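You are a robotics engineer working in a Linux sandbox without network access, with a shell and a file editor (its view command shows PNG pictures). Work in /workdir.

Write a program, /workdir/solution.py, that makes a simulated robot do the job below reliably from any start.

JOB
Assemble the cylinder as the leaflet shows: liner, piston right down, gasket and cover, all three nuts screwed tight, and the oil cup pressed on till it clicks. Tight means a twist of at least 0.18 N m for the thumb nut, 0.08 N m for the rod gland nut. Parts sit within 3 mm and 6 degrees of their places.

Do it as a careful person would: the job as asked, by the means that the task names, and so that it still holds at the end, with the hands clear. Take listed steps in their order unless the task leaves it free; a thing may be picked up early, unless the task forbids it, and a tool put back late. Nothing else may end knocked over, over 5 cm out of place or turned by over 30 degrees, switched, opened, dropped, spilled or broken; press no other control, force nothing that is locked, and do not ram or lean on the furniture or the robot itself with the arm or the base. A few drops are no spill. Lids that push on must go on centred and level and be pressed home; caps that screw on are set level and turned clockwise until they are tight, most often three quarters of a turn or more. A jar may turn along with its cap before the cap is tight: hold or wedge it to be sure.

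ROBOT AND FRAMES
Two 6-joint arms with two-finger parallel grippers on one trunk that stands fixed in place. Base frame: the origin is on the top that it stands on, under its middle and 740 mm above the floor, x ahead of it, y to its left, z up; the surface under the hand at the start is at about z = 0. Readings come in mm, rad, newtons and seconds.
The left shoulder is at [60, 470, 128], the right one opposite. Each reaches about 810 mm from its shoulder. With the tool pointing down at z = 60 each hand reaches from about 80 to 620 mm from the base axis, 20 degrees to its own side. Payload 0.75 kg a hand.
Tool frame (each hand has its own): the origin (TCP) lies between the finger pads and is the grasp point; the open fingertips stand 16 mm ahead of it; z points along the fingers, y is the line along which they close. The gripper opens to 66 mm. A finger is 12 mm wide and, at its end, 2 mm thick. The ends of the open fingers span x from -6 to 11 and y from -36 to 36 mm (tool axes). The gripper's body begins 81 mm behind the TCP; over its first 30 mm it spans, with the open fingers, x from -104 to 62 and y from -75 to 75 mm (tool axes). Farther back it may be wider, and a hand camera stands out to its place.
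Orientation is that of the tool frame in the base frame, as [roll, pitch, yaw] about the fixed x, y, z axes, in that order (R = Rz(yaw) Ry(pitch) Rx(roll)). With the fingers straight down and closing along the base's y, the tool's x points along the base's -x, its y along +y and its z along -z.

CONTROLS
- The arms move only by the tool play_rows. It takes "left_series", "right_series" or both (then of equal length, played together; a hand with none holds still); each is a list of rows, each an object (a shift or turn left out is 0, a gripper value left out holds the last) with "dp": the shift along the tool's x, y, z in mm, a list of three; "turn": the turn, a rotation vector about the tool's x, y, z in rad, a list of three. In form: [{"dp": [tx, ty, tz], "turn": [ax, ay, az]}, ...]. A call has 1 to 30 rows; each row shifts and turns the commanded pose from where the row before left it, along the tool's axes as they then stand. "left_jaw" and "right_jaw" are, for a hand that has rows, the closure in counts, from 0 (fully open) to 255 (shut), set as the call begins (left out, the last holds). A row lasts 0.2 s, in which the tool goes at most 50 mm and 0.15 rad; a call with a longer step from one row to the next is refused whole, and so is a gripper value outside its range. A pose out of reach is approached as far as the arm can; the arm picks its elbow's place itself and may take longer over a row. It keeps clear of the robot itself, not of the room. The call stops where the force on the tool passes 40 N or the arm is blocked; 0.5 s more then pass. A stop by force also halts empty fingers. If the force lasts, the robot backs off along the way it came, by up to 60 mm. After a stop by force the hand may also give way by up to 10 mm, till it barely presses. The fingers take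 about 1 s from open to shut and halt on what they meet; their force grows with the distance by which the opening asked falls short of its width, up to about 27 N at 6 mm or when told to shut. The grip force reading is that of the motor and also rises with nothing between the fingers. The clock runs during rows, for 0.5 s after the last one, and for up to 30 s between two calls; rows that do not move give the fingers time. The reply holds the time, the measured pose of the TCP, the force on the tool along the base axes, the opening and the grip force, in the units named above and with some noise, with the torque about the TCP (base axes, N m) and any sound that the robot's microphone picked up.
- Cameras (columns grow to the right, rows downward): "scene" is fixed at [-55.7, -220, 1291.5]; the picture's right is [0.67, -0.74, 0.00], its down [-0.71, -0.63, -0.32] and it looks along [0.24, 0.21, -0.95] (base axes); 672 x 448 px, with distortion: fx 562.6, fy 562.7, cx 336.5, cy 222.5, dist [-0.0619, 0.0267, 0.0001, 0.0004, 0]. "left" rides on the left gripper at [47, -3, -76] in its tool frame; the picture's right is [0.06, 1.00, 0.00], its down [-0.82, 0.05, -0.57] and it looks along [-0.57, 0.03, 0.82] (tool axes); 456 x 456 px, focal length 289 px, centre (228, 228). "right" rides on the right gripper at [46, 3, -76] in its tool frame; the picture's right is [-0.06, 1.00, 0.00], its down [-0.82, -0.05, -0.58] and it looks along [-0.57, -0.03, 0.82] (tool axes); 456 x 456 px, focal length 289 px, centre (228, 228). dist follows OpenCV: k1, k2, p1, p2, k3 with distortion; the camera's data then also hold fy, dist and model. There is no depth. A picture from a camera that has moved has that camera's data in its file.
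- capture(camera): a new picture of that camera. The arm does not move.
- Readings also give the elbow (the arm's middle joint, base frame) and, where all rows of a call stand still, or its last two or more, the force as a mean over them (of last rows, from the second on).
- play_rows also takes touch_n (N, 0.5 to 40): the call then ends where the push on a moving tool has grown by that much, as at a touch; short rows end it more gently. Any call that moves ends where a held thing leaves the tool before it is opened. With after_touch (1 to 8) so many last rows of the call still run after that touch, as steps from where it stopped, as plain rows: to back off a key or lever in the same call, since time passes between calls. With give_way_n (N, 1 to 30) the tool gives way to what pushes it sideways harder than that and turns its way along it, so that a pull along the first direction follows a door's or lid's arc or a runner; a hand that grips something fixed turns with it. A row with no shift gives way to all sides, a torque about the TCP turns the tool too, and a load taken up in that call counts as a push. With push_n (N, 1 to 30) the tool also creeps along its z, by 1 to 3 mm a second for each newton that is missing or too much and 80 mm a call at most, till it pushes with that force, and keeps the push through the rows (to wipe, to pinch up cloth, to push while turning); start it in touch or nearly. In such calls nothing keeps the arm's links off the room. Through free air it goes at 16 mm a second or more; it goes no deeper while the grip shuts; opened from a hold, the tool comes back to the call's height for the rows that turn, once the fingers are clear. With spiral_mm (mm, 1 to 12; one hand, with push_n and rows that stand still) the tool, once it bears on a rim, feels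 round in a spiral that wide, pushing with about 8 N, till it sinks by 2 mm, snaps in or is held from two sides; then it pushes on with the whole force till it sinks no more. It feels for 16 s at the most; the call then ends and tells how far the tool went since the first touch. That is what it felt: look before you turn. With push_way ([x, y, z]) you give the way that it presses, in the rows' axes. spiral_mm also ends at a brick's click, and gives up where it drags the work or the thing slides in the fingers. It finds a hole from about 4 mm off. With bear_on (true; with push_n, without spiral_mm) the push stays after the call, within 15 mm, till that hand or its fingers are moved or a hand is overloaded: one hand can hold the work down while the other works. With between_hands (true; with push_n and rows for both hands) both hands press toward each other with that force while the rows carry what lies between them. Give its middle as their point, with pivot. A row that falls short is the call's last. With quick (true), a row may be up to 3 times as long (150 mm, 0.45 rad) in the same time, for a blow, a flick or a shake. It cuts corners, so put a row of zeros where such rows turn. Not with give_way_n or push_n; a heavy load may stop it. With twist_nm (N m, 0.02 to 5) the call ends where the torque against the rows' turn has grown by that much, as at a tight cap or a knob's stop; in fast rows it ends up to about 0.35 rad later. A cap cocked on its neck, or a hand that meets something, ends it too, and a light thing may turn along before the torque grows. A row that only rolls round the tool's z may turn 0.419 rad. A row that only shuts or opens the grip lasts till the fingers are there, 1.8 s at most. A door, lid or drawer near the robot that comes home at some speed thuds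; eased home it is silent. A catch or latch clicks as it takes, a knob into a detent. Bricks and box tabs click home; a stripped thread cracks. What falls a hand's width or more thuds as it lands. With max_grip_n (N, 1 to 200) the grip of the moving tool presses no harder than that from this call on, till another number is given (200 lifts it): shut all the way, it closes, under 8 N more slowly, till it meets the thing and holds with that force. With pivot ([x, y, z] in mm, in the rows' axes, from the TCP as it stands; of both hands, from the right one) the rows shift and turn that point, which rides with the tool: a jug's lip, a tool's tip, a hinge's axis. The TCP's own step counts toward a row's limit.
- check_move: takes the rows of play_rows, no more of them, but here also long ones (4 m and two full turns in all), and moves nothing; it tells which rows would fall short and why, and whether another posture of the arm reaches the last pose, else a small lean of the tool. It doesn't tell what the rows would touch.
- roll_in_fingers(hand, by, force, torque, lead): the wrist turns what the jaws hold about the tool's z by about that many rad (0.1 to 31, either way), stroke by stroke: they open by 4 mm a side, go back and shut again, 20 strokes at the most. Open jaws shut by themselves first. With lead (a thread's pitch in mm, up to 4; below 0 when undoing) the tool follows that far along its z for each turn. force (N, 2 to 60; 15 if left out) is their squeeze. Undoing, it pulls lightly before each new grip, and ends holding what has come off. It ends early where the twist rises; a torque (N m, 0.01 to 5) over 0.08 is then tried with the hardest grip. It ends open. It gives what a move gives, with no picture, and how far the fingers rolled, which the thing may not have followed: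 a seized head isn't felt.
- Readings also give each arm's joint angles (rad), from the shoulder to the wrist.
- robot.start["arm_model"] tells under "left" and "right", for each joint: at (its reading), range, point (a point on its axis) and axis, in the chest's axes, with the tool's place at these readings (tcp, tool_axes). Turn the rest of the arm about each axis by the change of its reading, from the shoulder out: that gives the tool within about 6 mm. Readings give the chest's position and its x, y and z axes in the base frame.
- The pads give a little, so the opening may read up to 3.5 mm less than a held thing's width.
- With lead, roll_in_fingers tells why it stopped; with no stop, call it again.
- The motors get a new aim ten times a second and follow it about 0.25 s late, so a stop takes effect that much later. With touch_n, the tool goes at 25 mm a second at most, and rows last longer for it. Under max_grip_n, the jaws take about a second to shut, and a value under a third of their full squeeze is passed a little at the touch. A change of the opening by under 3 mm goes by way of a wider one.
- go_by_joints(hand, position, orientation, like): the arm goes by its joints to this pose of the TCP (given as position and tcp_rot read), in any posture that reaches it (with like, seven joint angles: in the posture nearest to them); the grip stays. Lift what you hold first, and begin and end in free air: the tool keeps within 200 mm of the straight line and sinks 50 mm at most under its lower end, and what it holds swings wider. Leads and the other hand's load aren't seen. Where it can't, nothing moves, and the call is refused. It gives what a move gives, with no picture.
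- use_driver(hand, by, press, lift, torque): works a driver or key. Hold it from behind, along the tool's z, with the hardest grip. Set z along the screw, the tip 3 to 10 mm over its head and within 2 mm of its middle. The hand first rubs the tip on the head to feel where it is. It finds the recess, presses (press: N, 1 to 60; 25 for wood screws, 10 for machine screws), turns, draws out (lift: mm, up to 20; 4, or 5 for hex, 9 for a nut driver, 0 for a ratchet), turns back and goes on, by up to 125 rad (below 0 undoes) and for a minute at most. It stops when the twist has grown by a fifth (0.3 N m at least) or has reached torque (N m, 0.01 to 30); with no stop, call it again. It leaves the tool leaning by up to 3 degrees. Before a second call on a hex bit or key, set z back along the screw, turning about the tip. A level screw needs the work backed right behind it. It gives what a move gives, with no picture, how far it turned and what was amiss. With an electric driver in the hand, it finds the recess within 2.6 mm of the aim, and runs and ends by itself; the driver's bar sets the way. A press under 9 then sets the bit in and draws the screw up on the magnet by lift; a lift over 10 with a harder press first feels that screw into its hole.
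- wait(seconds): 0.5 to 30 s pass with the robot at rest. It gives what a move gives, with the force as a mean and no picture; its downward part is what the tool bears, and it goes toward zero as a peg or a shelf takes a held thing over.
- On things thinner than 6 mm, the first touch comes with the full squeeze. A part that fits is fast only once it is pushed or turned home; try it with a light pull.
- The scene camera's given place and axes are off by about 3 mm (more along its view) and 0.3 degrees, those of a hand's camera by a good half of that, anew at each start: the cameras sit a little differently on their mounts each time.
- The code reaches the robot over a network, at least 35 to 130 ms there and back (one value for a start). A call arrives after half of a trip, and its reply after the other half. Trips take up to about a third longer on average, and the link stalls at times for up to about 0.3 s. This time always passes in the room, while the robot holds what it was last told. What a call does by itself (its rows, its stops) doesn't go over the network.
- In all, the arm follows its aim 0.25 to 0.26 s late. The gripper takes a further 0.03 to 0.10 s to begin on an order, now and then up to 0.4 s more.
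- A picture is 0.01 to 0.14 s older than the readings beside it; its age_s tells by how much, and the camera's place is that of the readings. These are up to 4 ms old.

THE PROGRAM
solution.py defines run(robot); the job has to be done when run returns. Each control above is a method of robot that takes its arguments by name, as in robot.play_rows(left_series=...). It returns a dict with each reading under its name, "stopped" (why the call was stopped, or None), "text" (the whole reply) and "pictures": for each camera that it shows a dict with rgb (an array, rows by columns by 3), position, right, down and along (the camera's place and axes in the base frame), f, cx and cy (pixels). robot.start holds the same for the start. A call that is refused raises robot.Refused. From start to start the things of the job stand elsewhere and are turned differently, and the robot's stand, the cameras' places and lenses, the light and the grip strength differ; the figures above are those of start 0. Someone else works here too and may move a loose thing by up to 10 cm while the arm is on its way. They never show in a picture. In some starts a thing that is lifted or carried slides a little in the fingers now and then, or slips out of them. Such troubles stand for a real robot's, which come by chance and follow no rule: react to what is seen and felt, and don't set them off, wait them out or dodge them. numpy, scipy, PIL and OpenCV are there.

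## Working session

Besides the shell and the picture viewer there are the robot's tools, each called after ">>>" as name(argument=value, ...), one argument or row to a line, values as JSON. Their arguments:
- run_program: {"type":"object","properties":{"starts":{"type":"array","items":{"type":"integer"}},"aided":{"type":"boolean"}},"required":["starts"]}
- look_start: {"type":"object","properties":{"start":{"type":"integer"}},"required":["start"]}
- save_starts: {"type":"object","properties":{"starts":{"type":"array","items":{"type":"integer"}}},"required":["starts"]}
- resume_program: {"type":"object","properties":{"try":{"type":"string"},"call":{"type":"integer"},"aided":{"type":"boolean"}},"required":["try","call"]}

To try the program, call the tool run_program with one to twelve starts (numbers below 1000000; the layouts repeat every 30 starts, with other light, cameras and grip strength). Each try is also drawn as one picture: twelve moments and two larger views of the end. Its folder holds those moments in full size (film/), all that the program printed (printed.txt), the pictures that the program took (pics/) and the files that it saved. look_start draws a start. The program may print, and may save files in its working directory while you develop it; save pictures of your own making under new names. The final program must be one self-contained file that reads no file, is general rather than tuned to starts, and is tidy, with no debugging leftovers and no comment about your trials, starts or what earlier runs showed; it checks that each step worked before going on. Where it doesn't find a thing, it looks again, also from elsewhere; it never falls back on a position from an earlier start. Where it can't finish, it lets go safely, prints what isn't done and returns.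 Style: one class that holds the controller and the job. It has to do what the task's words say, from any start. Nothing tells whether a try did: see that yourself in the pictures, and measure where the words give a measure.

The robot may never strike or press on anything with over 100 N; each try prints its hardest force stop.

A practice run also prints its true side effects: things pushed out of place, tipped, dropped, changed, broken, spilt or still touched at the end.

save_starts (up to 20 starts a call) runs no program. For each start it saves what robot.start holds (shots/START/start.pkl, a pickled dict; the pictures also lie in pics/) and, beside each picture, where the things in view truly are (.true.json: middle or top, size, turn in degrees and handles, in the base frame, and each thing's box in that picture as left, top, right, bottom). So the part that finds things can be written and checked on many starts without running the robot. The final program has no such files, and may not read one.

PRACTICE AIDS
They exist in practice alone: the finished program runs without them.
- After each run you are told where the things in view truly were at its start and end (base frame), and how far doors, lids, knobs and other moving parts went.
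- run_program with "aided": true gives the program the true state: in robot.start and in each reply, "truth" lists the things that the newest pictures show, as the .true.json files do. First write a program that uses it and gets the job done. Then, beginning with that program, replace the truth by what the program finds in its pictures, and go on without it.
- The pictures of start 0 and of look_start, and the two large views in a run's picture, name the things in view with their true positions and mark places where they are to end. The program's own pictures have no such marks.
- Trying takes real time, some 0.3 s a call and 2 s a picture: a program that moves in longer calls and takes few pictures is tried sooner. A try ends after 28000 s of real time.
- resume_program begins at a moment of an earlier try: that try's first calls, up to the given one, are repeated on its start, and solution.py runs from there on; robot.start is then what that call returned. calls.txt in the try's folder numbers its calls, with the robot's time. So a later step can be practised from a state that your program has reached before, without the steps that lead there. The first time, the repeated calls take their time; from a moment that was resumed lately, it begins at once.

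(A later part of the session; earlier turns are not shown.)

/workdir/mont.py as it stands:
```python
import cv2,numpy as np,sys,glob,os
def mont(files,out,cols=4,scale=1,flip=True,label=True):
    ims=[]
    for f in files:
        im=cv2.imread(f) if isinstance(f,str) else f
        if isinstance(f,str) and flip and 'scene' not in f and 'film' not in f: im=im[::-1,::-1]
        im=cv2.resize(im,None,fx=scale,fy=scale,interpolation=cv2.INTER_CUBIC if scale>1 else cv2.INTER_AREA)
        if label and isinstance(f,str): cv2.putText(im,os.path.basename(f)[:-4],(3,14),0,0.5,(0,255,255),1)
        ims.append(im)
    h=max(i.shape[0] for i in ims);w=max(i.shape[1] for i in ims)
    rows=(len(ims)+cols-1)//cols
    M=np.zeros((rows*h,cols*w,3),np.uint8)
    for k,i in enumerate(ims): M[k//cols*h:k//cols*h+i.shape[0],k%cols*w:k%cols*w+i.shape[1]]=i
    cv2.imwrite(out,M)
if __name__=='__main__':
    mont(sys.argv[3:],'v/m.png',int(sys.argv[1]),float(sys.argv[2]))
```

```bash
cd /workdir; sed -n 1,24p runs/028_start42/log.txt | cut -c1-190; echo; grep -n "=== part 2" -A42 runs/028_start38/log.txt | head -48 | cut -c1-170
```

```text
#40 79 search 30s [('liner', (array([217., 120.,   9.]), 0)), ('piston', (array([337.,  97.,   9.]), 0)), ('gasket', (array([196., 272.,  21.]), 0)), ('cover', (array([291., 313.,   9.]), 0)
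#40 79 === part 0
#40 79 plan liner left 49 0 tilt 0 None 1s
#43 114   sight True ['0.71/117'] g0.83/303 [0.09 -0.15 0.01 | 0.02 -0.01 0.00] vs truth [-0.1  0.  -0.2] T0/0 d1
#49 120   approach 16 True 5 steps [-0.00 1.21 0.70 | 0.11 -0.05 -0.10] F [-0.1  2.7  3.5]
#51 122   sight True ['0.75/117'] g0.77/264 [-0.22 0.24 0.49 | -0.01 -0.00 -0.00] vs truth [-0.3  0.3  0.3] T0/0 d2
#55 126   approach 0 True 4 steps [-0.62 0.64 0.52 | 0.30 0.30 0.05] F [-2.1  2.2  2.7]
#56 127   shut 37.5
Setback: the liner is not in the fingers.
#57 130 recover
#61 135 === part 0
#61 135 find again liner [216.55 121.47  42.47]
#67 144 plan liner left 49 0 tilt 0 None 1s
#70 152   sight True ['0.70/117'] g0.82/305 [0.36 0.04 0.12 | 0.03 -0.01 -0.00] vs truth [ 0.5  0.3 -0.1] T0/0 d3
#76 159   approach 16 True 5 steps [-0.84 0.37 0.68 | -0.00 0.07 -0.10] F [ 0.5 -2.5  3.4]
#78 160   sight True ['0.78/117'] g0.77/278 [-0.28 0.46 0.59 | -0.00 -0.01 -0.00] vs truth [0.2 0.8 0.5] T0/0 d4
#84 166   approach 0 True 6 steps [0.59 0.15 0.13 | 0.17 0.04 0.15] F [ 0.8 -0.3  3.6]
#85 168   shut 37.6
#88 171   grip 0.80/117 g0.79/171 [-0.21 -0.06 0.21 | 0.06 -0.10 -0.00] gap 37.6 vs truth [-0.6  0.2  0.3] T1/1 d5
#91 176   grip 0.81/117 g0.83/182 [0.25 0.05 0.18 | 0.01 0.45 -0.01] gap 37.6 vs truth [0.2 0.2 0.3] T0/1 d6
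#96 181   approach 67.1 True 5 steps [-0.15 -0.09 0.95 | -0.45 -0.17 -0.24] F [ 2.7 -8.4  2.1]
#98 182   grip 0.82/117 g0.82/177 [-0.07 0.02 -0.30 | -0.08 -0.55 -0.01] gap 37.6 vs truth [-0.4  0.5  1.1] T1/1 d7
#104 188   approach 58.1 True 6 steps [-0.54 0.38 0.55 | -1.11 -0.35 0.22] F [ 2.3 -7.   0.9]
#110 193   sink to 50.1: 6 steps [-0.13 -0.01 48.18 | -1.48 -0.57 0.12] F [ 3.1 -7.6  1.1] ['2', '1', '1', '1', '1', '1']

38:#178 238 === part 2
39-#178 238 plan gasket left 1 15 tilt 0 None 1s
40-#181 243   sight True ['0.86/33'] g0.83/418 [-0.78 -4.67 1.07 | -0.00 0.00 0.01] vs truth [120.4  12.5 -10.9] T0/0 d15
41-#188 250   approach 16 True 6 steps [-0.14 -0.17 -0.35 | 0.10 -0.05 -0.28] F [-3.7  1.4  2.2]
42-#190 251   sight True ['0.83/28'] g0.79/395 [-0.48 -0.29 0.81 | 0.00 -0.00 1.52] vs truth [119.9  12.2 -10.1] T0/0 d16
43-#196 257   approach 0 True 6 steps [-0.21 0.75 0.47 | 0.00 -0.03 -0.07] F [ 0.  -1.   2.8]
44-#199 259   sink to -7.0: 3 steps [0.33 -0.22 -2.74 | 0.01 -0.09 -0.11] F [0.2 0.3 8.1] ['4', '6', '8']
45-#200 261   shut 54.9
46-#203 264   grip 0.68/114 g0.81/361 [3.76 0.07 -4.65 | 0.15 0.20 -0.19] gap 54.9 vs truth [118.   18.6  21.3] T1/0 d17
47-#206 270   grip 0.66/114 g0.79/53 [0.02 0.02 0.33 | 0.02 -0.39 0.27] gap 54.9 vs truth [  39.9 -244.7  119.7] T1/0 d18
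48-#212 276   approach 28.1 True 6 steps [0.91 0.49 0.26 | 0.12 -0.09 0.17] F [ 2.2 -3.3  1.6]
49-#214 278   grip 0.67/114 g0.85/71 [0.05 -0.01 -0.15 | 0.09 0.19 -0.17] gap 54.9 vs truth [  40.6 -244.    84.9] T0/0 d19
50-#218 282   approach 19.1 True 4 steps [-0.15 0.42 -1.76 | 1.15 0.32 -0.15] F [-6.1 11.5 -3.5]
51-#224 287   sink to 11.1: 6 steps [0.57 -0.42 11.48 | 1.21 0.70 -0.22] F [ 2.3 -1.8  1.8] ['-1', '0', '-3', '-2', '-1', '2']
52-#226 288   grip 0.66/114 g0.84/85 [0.01 -0.01 -0.16 | 0.02 0.02 -0.02] gap 54.9 vs truth [  40.6 -245.2   69. ] T1/0 d20
53-#229 291   sink to 7.5: 3 steps [0.54 -0.19 7.75 | 1.44 0.63 0.05] F [-1.5  2.8  0.5] ['-2', '1', '0']
54-#229 291   caught True [ 0.54 -0.19  7.75]
55-#234 296   sight True ['0.66/115', '0.65/115'] g0.80/171 [0.12 0.29 5.04 | 0.30 -0.99 0.27] vs truth [  40.1 -244.7   63.1] T1/0 d21
56-#237 302   sight True ['0.69/123'] g0.75/250 [0.75 -0.43 4.90 | 0.66 0.95 0.36] vs truth [  40.8 -245.4   63. ] T1/0 d22
57-#240 309   sight True ['0.69/120'] g0.77/325 [-1.68 -1.95 3.43 | -0.70 -0.46 1.35] vs truth [  38.3 -246.9   61.5] T1/0 d23
58-#243 315   sight True ['0.68/119'] g0.77/345 [1.84 -2.66 5.00 | -0.29 0.59 0.04] vs truth [  41.8 -247.7   63.1] T1/0 d24
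59-Setback: the gasket does not sit in its place.
60-#243 315 recover
61:#247 320 === part 2
62-#247 320 find again gasket [288.57 -35.43  84.1 ]
63-#254 334   weak gauge g0.67/398 [-0.14 0.98 -0.20 | -0.06 -0.28 -0.04]
64-#267 362 search 3s [('gasket', (array([240., 229.,  10.]), 1))]
65-#267 362 plan gasket left 1 15 tilt 1 None 1s
66-#270 368   sight False ['0.19/126', '0.45/133'] g0.74/415 [0.00 0.00 0.00 | 0.00 0.00 0.00] vs truth [ -6.7  16.4 -10.7] T1/0 d25
67-Setback: the gasket is not where it was.
68-#270 368 recover
69:#274 374 === part 2
70-#274 374 find again gasket [240.01 228.6   10.26]
71-#280 384 plan gasket left 1 15 tilt 0 None 1s
72-#283 392   sight True ['0.91/124'] g0.73/408 [0.10 -0.00 0.24 | -0.00 -0.00 0.13] vs truth [0.6 0.2 0.2] T0/0 d26
73-#289 398   approach 16 True 5 steps [-0.44 1.12 -0.20 | 0.20 0.11 -0.13] F [-1.2  1.   3.1]
74-#291 399   sight True ['0.88/125'] g0.72/399 [-0.02 0.42 0.18 | 0.00 -0.00 0.00] vs truth [0.6 0.6 0.4] T0/0 d27
75-#296 404   approach 0 True 5 steps [-0.15 0.34 0.75 | -0.04 -0.08 0.15] F [0.2 0.5 3.4]
76-#297 405   shut 53.9
77-#300 408   grip 0.90/118 g0.72/397 [-0.05 0.09 0.15 | 0.09 -0.01 0.32] gap 53.9 vs truth [ 0.7  0.2 -0.2] T1/0 d28
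78-#303 414   grip 0.90/118 g0.81/71 [0.08 0.00 -0.14 | 0.04 0.18 -0.11] gap 53.9 vs truth [ 0.9 -1.5  0.4] T1/1 d29
79-#310 421   approach 28.1 True 7 steps [0.70 0.67 -0.10 | 0.01 0.26 -0.17] F [ 2.2 -4.2  3.1]
80-#312 422   grip 0.89/118 g0.79/77 [-0.03 -0.02 0.02 | -0.14 0.01 0.06] gap 53.9 vs truth [ 0.7 -1.3 -0.2] T0/0 d30
81-#318 427   approach 19.1 False 6 steps [-1.14 0.66 -1.94 | 0.02 -0.08 0.27] F [-1.2  1.8  2.5]
82-       (-0.5 -0.5 -3.3>0.3 -0.2 -2.1 F3) (-0.7 -0.4 -2.6>-1.6 -0.7 -3.6 F3) (0.4 0.1 -1.3>0.2 -0.4 -0.1 F3) (0.2 0.4 -1.3>-0.2 0.3 -0.7 F4) (0.4 0.2 -1.0>-0.4 0.9 -3.3
83-#321 430   grip 0.90/118 g0.77/76 [-0.01 0.01 0.03 | -0.00 -0.04 0.04] gap 53.9 vs truth [ 0.5 -0.9 -0.8] T0/0 d31
84-#325 434   approach 28.1 True 4 steps [-0.40 -0.65 0.48 | 0.09 -0.37 -0.02] F [  7.2 -13.9   1.2]
85-#327 435   grip 0.88/117 g0.84/78 [0.07 0.01 -0.12 | 0.02 0.07 -0.25] gap 53.9 vs truth [ 1.1 -1.1  0.5] T0/0 d32
```

```bash
cd /workdir && grep -n "=== part 6" -A75 runs/028_start7/log.txt | grep -v "grip 0.[789]" | head -64 | cut -c1-160
```

```text
173:#546 724 === part 6
174-#546 724 plan gland nut right 8.5 -15 tilt 32 (array([137.33, -59.16,   9.  ]), np.float64(0.0)) 5s
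175-#549 734   sight True ['0.93/35'] g0.89/179 [0.31 -0.67 0.21 | 0.02 -0.06 -0.00] vs truth [-0.5 -1.   0.2] T32/30 d67
176-#554 739   approach 16 True 4 steps [-0.57 0.48 0.04 | 0.02 -0.38 0.20] F [11.1 15.6 -1.9]
177-#556 740   sight True ['0.91/54'] g0.88/144 [1.06 -0.11 0.65 | 0.18 -0.57 -0.00] vs truth [ 0.5 -1.1  0.9] T31/30 d68
178-#563 746   approach 0 True 7 steps [-0.77 -0.24 0.50 | 0.22 -0.10 0.06] F [10.1 13.8 -2. ]
180-#576 764   approach 6 True 8 steps [0.08 0.62 0.18 | 0.35 -0.21 -0.15] F [1.3 2.  2.5]
181-#581 768   sink to -2.5: 5 steps [-0.20 0.50 1.58 | 0.35 0.13 0.04] F [-1.5 -3.3 10.8] ['3', '4', '5', '7', '11']
182-#586 774   sight True ['0.94/37'] g0.85/93 [0.30 0.40 -0.12 | -0.00 0.00 0.00] vs truth [-0.2 -0.4 -0.7] T0/0 d70
183-#586 774 plan gland nut left 8.5 0 tilt 0 None 1s
184-#590 788   sight True ['0.87/59'] g0.81/38 [-0.01 -0.51 0.14 | 0.00 0.00 -0.00] vs truth [-0.2 -0.9 -0.5] T0/0 d71
185-#597 794   approach 16 False 6 steps [1.24 1.86 -1.80 | 0.33 -0.23 0.01] F [-1.5  6.2  0.3]
186-       (-1.4 -0.2 -5.6>-1.9 0.6 -9.1 F3) (-0.0 -0.6 -2.4>0.1 0.2 -1.5 F2) (-0.1 -0.7 -1.9>-2.0 -2.2 -0.5 F3) (1.3 0.8 -1.7>0.9 -0.0 -0.4 F3) (0.6 0.8 -1.5>1
187-#599 795   sight True ['0.86/58'] g0.82/26 [-0.06 0.46 0.12 | 0.00 -0.00 -0.00] vs truth [-0.2 -0.5 -0.4] T0/0 d72
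188-#605 800   approach 0 True 6 steps [-0.05 0.58 -1.21 | 0.04 0.02 0.25] F [ 0.6 -5.1  3. ]
191-#618 820   approach 33.5 True 5 steps [-0.24 0.44 -0.26 | 0.13 0.07 -0.28] F [ 0.8 -0.7  3.3]
193-#625 825   approach 24.5 True 5 steps [0.49 0.35 0.66 | 0.86 0.14 -0.03] F [0.4 1.8 1.7]
194-#632 830   sink to 16.5: 7 steps [-0.01 -0.41 15.66 | 1.86 0.59 -0.06] F [-0.7  3.2  1.7] ['2', '2', '3', '4', '3', '2']
196-#639 836   sink to -3.0: 5 steps [-0.05 -0.17 2.44 | 2.03 0.66 0.15] F [ 0.3 -1.3 13.1] ['-2', '2', '2', '3', '13']
197-#640 840   roll 5.28 -> -0.005 spin -2.84 F [-0.7  3.8  4.6] gap 23.8
199-#642 842   caught True [ 0.1  -0.55  1.85]
200-#645 847   weak gauge g0.18/127 [0.83 0.79 -0.46 | 0.02 0.01 -0.03]
201-#645 847   sight True ['0.36/23', '0.84/44'] g0.18/127 [-13.38 0.24 -0.25 | -1.16 0.45 0.00] vs truth [-0.2 -1.4  0. ] T1/0 d78
202-Setback: the gland nut is not on its thread.
203-#645 847 recover
204:#649 852 === part 6
205-#649 852 find again gland nut [174.51  70.35 101.6 ]
206-#652 860   weak gauge g0.40/302 [-0.03 0.34 0.25 | -0.05 -0.11 -0.05]
207-#655 869   weak gauge g0.28/248 [0.25 0.35 -0.02 | -0.06 -0.14 0.01]
208-#658 880   weak gauge g0.43/334 [0.08 -0.81 -0.11 | -0.01 -0.08 -0.07]
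209-#661 889   weak gauge g0.41/302 [0.15 1.62 -0.09 | -0.21 0.05 0.01]
210-#664 906   weak gauge g0.44/122 [-0.39 -0.14 0.05 | -0.11 -0.02 0.00]
211-#667 911   weak gauge g0.41/180 [-0.60 -0.83 -0.07 | -0.05 -0.21 0.06]
212-#670 921   weak gauge g0.35/281 [0.19 -0.03 0.07 | 0.02 -0.19 -0.01]
213-#673 930   weak gauge g0.30/147 [0.24 0.36 0.22 | 0.01 -0.12 -0.13]
214-#676 940   weak gauge g0.39/226 [0.27 -0.55 0.98 | 0.23 0.09 -0.12]
215-#679 948   weak gauge g0.28/286 [-0.15 1.86 -0.24 | -0.04 -0.27 0.00]
216-#679 948 search 34s [('gland nut', None)]
217-#682 959   weak gauge g0.48/357 [-0.15 -0.85 -0.75 | 0.07 -0.14 -0.00]
218-#685 968   weak gauge g0.50/133 [0.06 0.39 -0.60 | -0.05 -0.03 -0.04]
219-#688 972   weak gauge g0.48/375 [0.03 0.19 -0.51 | -0.13 -0.33 -0.03]
220-#691 981   weak gauge g0.34/300 [0.28 0.07 0.11 | -0.11 -0.03 -0.14]
221-#695 993   weak gauge g0.52/347 [-0.25 0.34 0.14 | 0.03 0.47 0.01]
222-#701 1000   weak gauge g0.59/184 [-0.62 0.58 -0.39 | 0.11 -0.11 0.00]
223-#704 1005   weak gauge g0.37/208 [0.21 0.97 0.28 | -0.06 -0.09 0.01]
224-#708 1027   weak gauge g0.35/263 [0.08 -1.05 0.22 | 0.04 -0.00 0.02]
225-#711 1036   weak gauge g0.30/175 [-0.17 -0.51 -0.00 | 0.07 -0.26 -0.14]
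226-#714 1048   weak gauge g0.37/233 [0.02 -0.20 0.27 | 0.10 0.05 -0.08]
227-#717 1057   weak gauge g0.27/296 [-0.37 0.70 0.54 | -0.08 -0.10 0.11]
228-#720 1071   weak gauge g0.35/214 [-0.41 -0.34 1.63 | 0.17 -0.13 -0.07]
229-#723 1080   weak gauge g0.38/260 [1.53 2.03 1.45 | -0.09 -0.36 0.05]
230-#723 1080 search 43s [('gland nut', None)]
231-Setback: the gland nut is not to be found.
232-#723 1080 recover
233:#727 1092 === part 6
234-#727 1092 find again gland nut [174.51  70.35 101.6 ]
235-#730 1098   weak gauge g0.40/280 [0.32 0.95 0.13 | -0.16 0.01 -0.04]
236-#733 1107   weak gauge g0.26/246 [0.28 0.07 -0.06 | -0.03 -0.24 -0.01]
237-#736 1117   weak gauge g0.44/340 [-0.45 -0.93 -0.16 | -0.04 -0.08 0.01]
238-#739 1126   weak gauge g0.40/300 [-0.14 1.56 -0.11 | -0.18 0.06 -0.08]
239-#742 1142   weak gauge g0.43/128 [-0.54 0.06 0.45 | -0.02 -0.10 0.03]
240-#745 1148   weak gauge g0.40/179 [-0.59 -0.55 0.09 | -0.07 -0.11 0.10]
241-#748 1158   weak gauge g0.37/219 [0.57 0.93 0.56 | 0.06 0.11 -0.02]
242-#751 1167   weak gauge g0.27/287 [-0.13 1.57 0.26 | 0.01 -0.13 0.14]
```

```bash
cd /workdir && sed -n 189,201p runs/028_start7/log.txt | cut -c1-160; grep -h -A3 "sink to -3.0" runs/028_start{2,10,34,35,39,49,52,57}/log.txt | grep -B2 -A1 "gap 2[34].* vs" | grep -v "^--" | cut -c1-140 | head -40; python3 mont.py 3 0.7 runs/028_start7/d076.jpg runs/028_start7/d077.jpg runs/028_start7/d078.jpg; sed -n 24,40p runs/028_start42/log.txt | cut -c1-170
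```

```text
#609 805   grip 0.79/57 g0.79/13 [-0.65 0.10 0.54 | 0.00 0.02 -0.00] gap 23.8 vs truth [-0.5 -1.2 -0.6] T0/0 d73
#613 815   grip 0.76/58 g0.79/113 [-0.00 0.01 0.05 | -0.01 0.09 -0.00] gap 23.8 vs truth [ 0.3 -1.6  0.8] T0/0 d74
#618 820   approach 33.5 True 5 steps [-0.24 0.44 -0.26 | 0.13 0.07 -0.28] F [ 0.8 -0.7  3.3]
#620 821   grip 0.80/58 g0.78/110 [0.06 -0.01 -0.02 | -0.02 0.09 -0.00] gap 23.8 vs truth [ 0.5 -0.6  0.5] T0/0 d75
#625 825   approach 24.5 True 5 steps [0.49 0.35 0.66 | 0.86 0.14 -0.03] F [0.4 1.8 1.7]
#632 830   sink to 16.5: 7 steps [-0.01 -0.41 15.66 | 1.86 0.59 -0.06] F [-0.7  3.2  1.7] ['2', '2', '3', '4', '3', '2']
#634 831   grip 0.76/58 g0.78/120 [0.02 0.01 -0.03 | -0.02 0.09 -0.00] gap 23.8 vs truth [-0.1 -0.7  0. ] T2/2 d76
#639 836   sink to -3.0: 5 steps [-0.05 -0.17 2.44 | 2.03 0.66 0.15] F [ 0.3 -1.3 13.1] ['-2', '2', '2', '3', '13']
#640 840   roll 5.28 -> -0.005 spin -2.84 F [-0.7  3.8  4.6] gap 23.8
#642 842   grip 0.72/58 g0.74/111 [0.51 -0.12 -1.79 | -0.02 0.06 0.00] gap 23.8 vs truth [ 0.1 -1.8  0.3] T2/0 d77
#642 842   caught True [ 0.1  -0.55  1.85]
#645 847   weak gauge g0.18/127 [0.83 0.79 -0.46 | 0.02 0.01 -0.03]
#645 847   sight True ['0.36/23', '0.84/44'] g0.18/127 [-13.38 0.24 -0.25 | -1.16 0.45 0.00] vs truth [-0.2 -1.4  0. ] T1/0 d78
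#691 938   sink to -3.0: 5 steps [0.26 -0.15 2.88 | 0.90 0.49 -0.10] F [ 4.6 -4.9 12.7] ['-0', '3', '2', '8', '13']
#692 943   roll 5.48 -> 0.011 spin -2.83 F [-6.3 11.1  1.5] gap 24.0
#694 944   grip 0.73/58 g0.81/83 [-0.33 -0.11 -0.40 | -0.02 0.16 -0.01] gap 24.0 vs truth [-0.6  0.  -0.1] T1/0 d81
#694 944   caught True [0.44 0.1  1.43]
#628 896   sink to -3.0: 5 steps [-0.04 0.67 2.90 | 0.13 0.13 0.36] F [ 1.3  5.1 12.9] ['3', '3', '1', '7', '13']
#629 899   roll 5.48 -> 0.023 spin 2.85 F [-1.1  1.   5.9] gap 23.7
#631 900   grip 0.84/57 g0.85/80 [0.04 0.09 0.09 | -0.04 0.03 0.01] gap 23.7 vs truth [-0.1  0.6  0.3] T1/0 d74
#631 900   caught True [-0.13  0.69  1.84]
#574 782   sink to -3.0: 6 steps [0.05 0.52 2.97 | 1.43 -0.81 -0.02] F [3.9 8.6 8.9] ['3', '1', '2', '3', '3', '9']
#575 787   roll 5.41 -> 0.062 spin 2.83 F [1.1 0.  0.5] gap 23.8
#577 788   grip 0.81/58 g0.81/100 [0.10 0.11 -0.40 | 0.01 -0.01 -0.00] gap 23.8 vs truth [0.2 0.1 0.8] T2/0 d70
#577 788   caught True [0.24 0.41 2.33]
#614 803   sink to -3.0: 5 steps [-0.44 -1.17 2.94 | 0.82 0.33 -0.09] F [-0.6 -4.3 15.9] ['2', '3', '4', '3', '16']
#615 807   roll 5.45 -> 0.062 spin -2.84 F [-0.1 -2.2 12.1] gap 23.9
#617 808   grip 0.75/58 g0.74/100 [0.18 -0.04 -0.40 | 0.07 0.11 -0.00] gap 23.9 vs truth [ 0.1 -1.5  0.7] T1/0 d75
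#617 808   caught True [ 0.03 -1.46  2.3 ]
#587 760   sink to -3.0: 6 steps [-0.23 0.88 2.88 | 2.67 -1.11 0.06] F [ 1.1  5.8 11.7] ['2', '2', '2', '4', '7', '12']
#588 765   roll 4.79 -> -0.018 spin 2.84 F [-2.4  0.2  4.6] gap 23.9
#590 766   grip 0.68/58 g0.78/92 [0.22 0.11 -1.27 | 0.05 -0.13 -0.03] gap 23.9 vs truth [-0.3  0.2  0. ] T4/0 d70
#590 766   caught True [-0.24  0.7   1.58]
#559 732   sink to -3.0: 5 steps [0.36 -0.12 3.01 | -0.62 -0.33 0.01] F [-3.3 10.   8.9] ['2', '0', '-1', '8', '9']
#560 737   roll 5.29 -> 0.034 spin -2.84 F [-2.7  6.1  7.3] gap 24.1
#562 738   grip 0.71/59 g0.74/90 [0.05 -0.07 -0.61 | -0.03 0.06 0.06] gap 24.1 vs truth [ 0.2 -0.1 -0. ] T2/0 d70
#562 738   caught True [ 0.41 -0.09  1.53]
#624 814   sink to -3.0: 6 steps [-0.23 -0.07 2.29 | 2.46 -0.80 -0.06] F [-0.3 -1.   9.4] ['2', '2', '2', '3', '7', '9']
#625 819   roll 5.51 -> 0.027 spin 2.84 F [1.2 2.5 8.7] gap 24.2
#627 820   grip 0.78/58 g0.83/85 [0.67 -0.01 -1.77 | 0.04 -0.07 -0.01] gap 24.2 vs truth [ 0.2 -0.   0.5] T3/0 d77
#627 820   caught True [0.31 0.32 2.05]
#572 790   sink to -3.0: 5 steps [0.15 -0.03 2.92 | -0.27 -0.09 -0.02] F [ 0.9 -1.8 15.2] ['4', '4', '4', '12', '15']
#573 794   roll 5.34 -> 0.018 spin -2.84 F [-1.1  0.2 10.3] gap 24.1
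#575 795   grip 0.76/58 g0.74/92 [-0.12 -0.09 -1.33 | -0.09 0.05 0.19] gap 24.1 vs truth [0.1 0.7 0.1] T2/0 d69
#575 795   caught True [ 0.45 -0.25  1.68]
#110 193   sink to 50.1: 6 steps [-0.13 -0.01 48.18 | -1.48 -0.57 0.12] F [ 3.1 -7.6  1.1] ['2', '1', '1', '1', '1', '1']
#112 194   grip 0.82/117 g0.82/170 [0.28 -0.12 -0.02 | 0.16 0.31 -0.01] gap 37.6 vs truth [-0.3  0.9  0.7] T1/2 d8
#122 205   sink to 20.0: 10 steps [0.23 -0.96 20.01 | -2.59 -0.99 0.10] F [ 3.3 -8.8  2.9] ['2', '3', '3', '3', '3', '3']
#122 205   caught True [ 0.23 -0.96 20.01]
#127 211   sight True ['0.80/76'] g0.85/263 [1.28 2.52 6.91 | 0.87 -1.32 0.01] vs truth [0.6 2.1 6.6] T2/0 d9
#130 216   sight True ['0.85/72'] g0.81/319 [2.33 1.82 2.51 | 1.62 -3.21 -0.01] vs truth [0.8 1.  2.2] T4/0 d10
#133 224   sight False ['0.00/0', '0.00/0'] g0.83/383 [0.00 0.00 0.00 | 0.00 0.00 0.00] vs truth [-0.  -0.  -0.3] T0/0 d11
#136 230   sight True ['0.83/74'] g0.83/438 [0.51 4.13 2.46 | 1.51 0.15 -0.00] vs truth [0.6 3.4 2.2] T2/0 d12
Setback: the liner does not sit in its place.
#136 230 recover
#140 236 === part 0
#140 236 find again liner [236.42  31.    25.46]
#146 245 plan liner left 49 0 tilt 4 None 1s
#149 252   sight True ['0.79/73'] g0.84/252 [0.85 -0.63 1.25 | -0.68 -1.15 0.00] vs truth [ 2.4 -0.9  2.5] T6/0 d13
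#156 260   approach 16 True 6 steps [0.81 0.52 -0.27 | 0.04 -0.35 0.28] F [ 1.7 -3.1  3.5]
#158 261   sight True ['0.74/73'] g0.82/215 [0.72 -0.14 -0.74 | 0.00 -0.83 -0.00] vs truth [ 2.7 -1.   1.7] T7/0 d14
#164 267   approach 0 True 6 steps [-0.56 0.09 -0.10 | 0.24 0.08 -0.08] F [-1.5  4.8  2.8]
```

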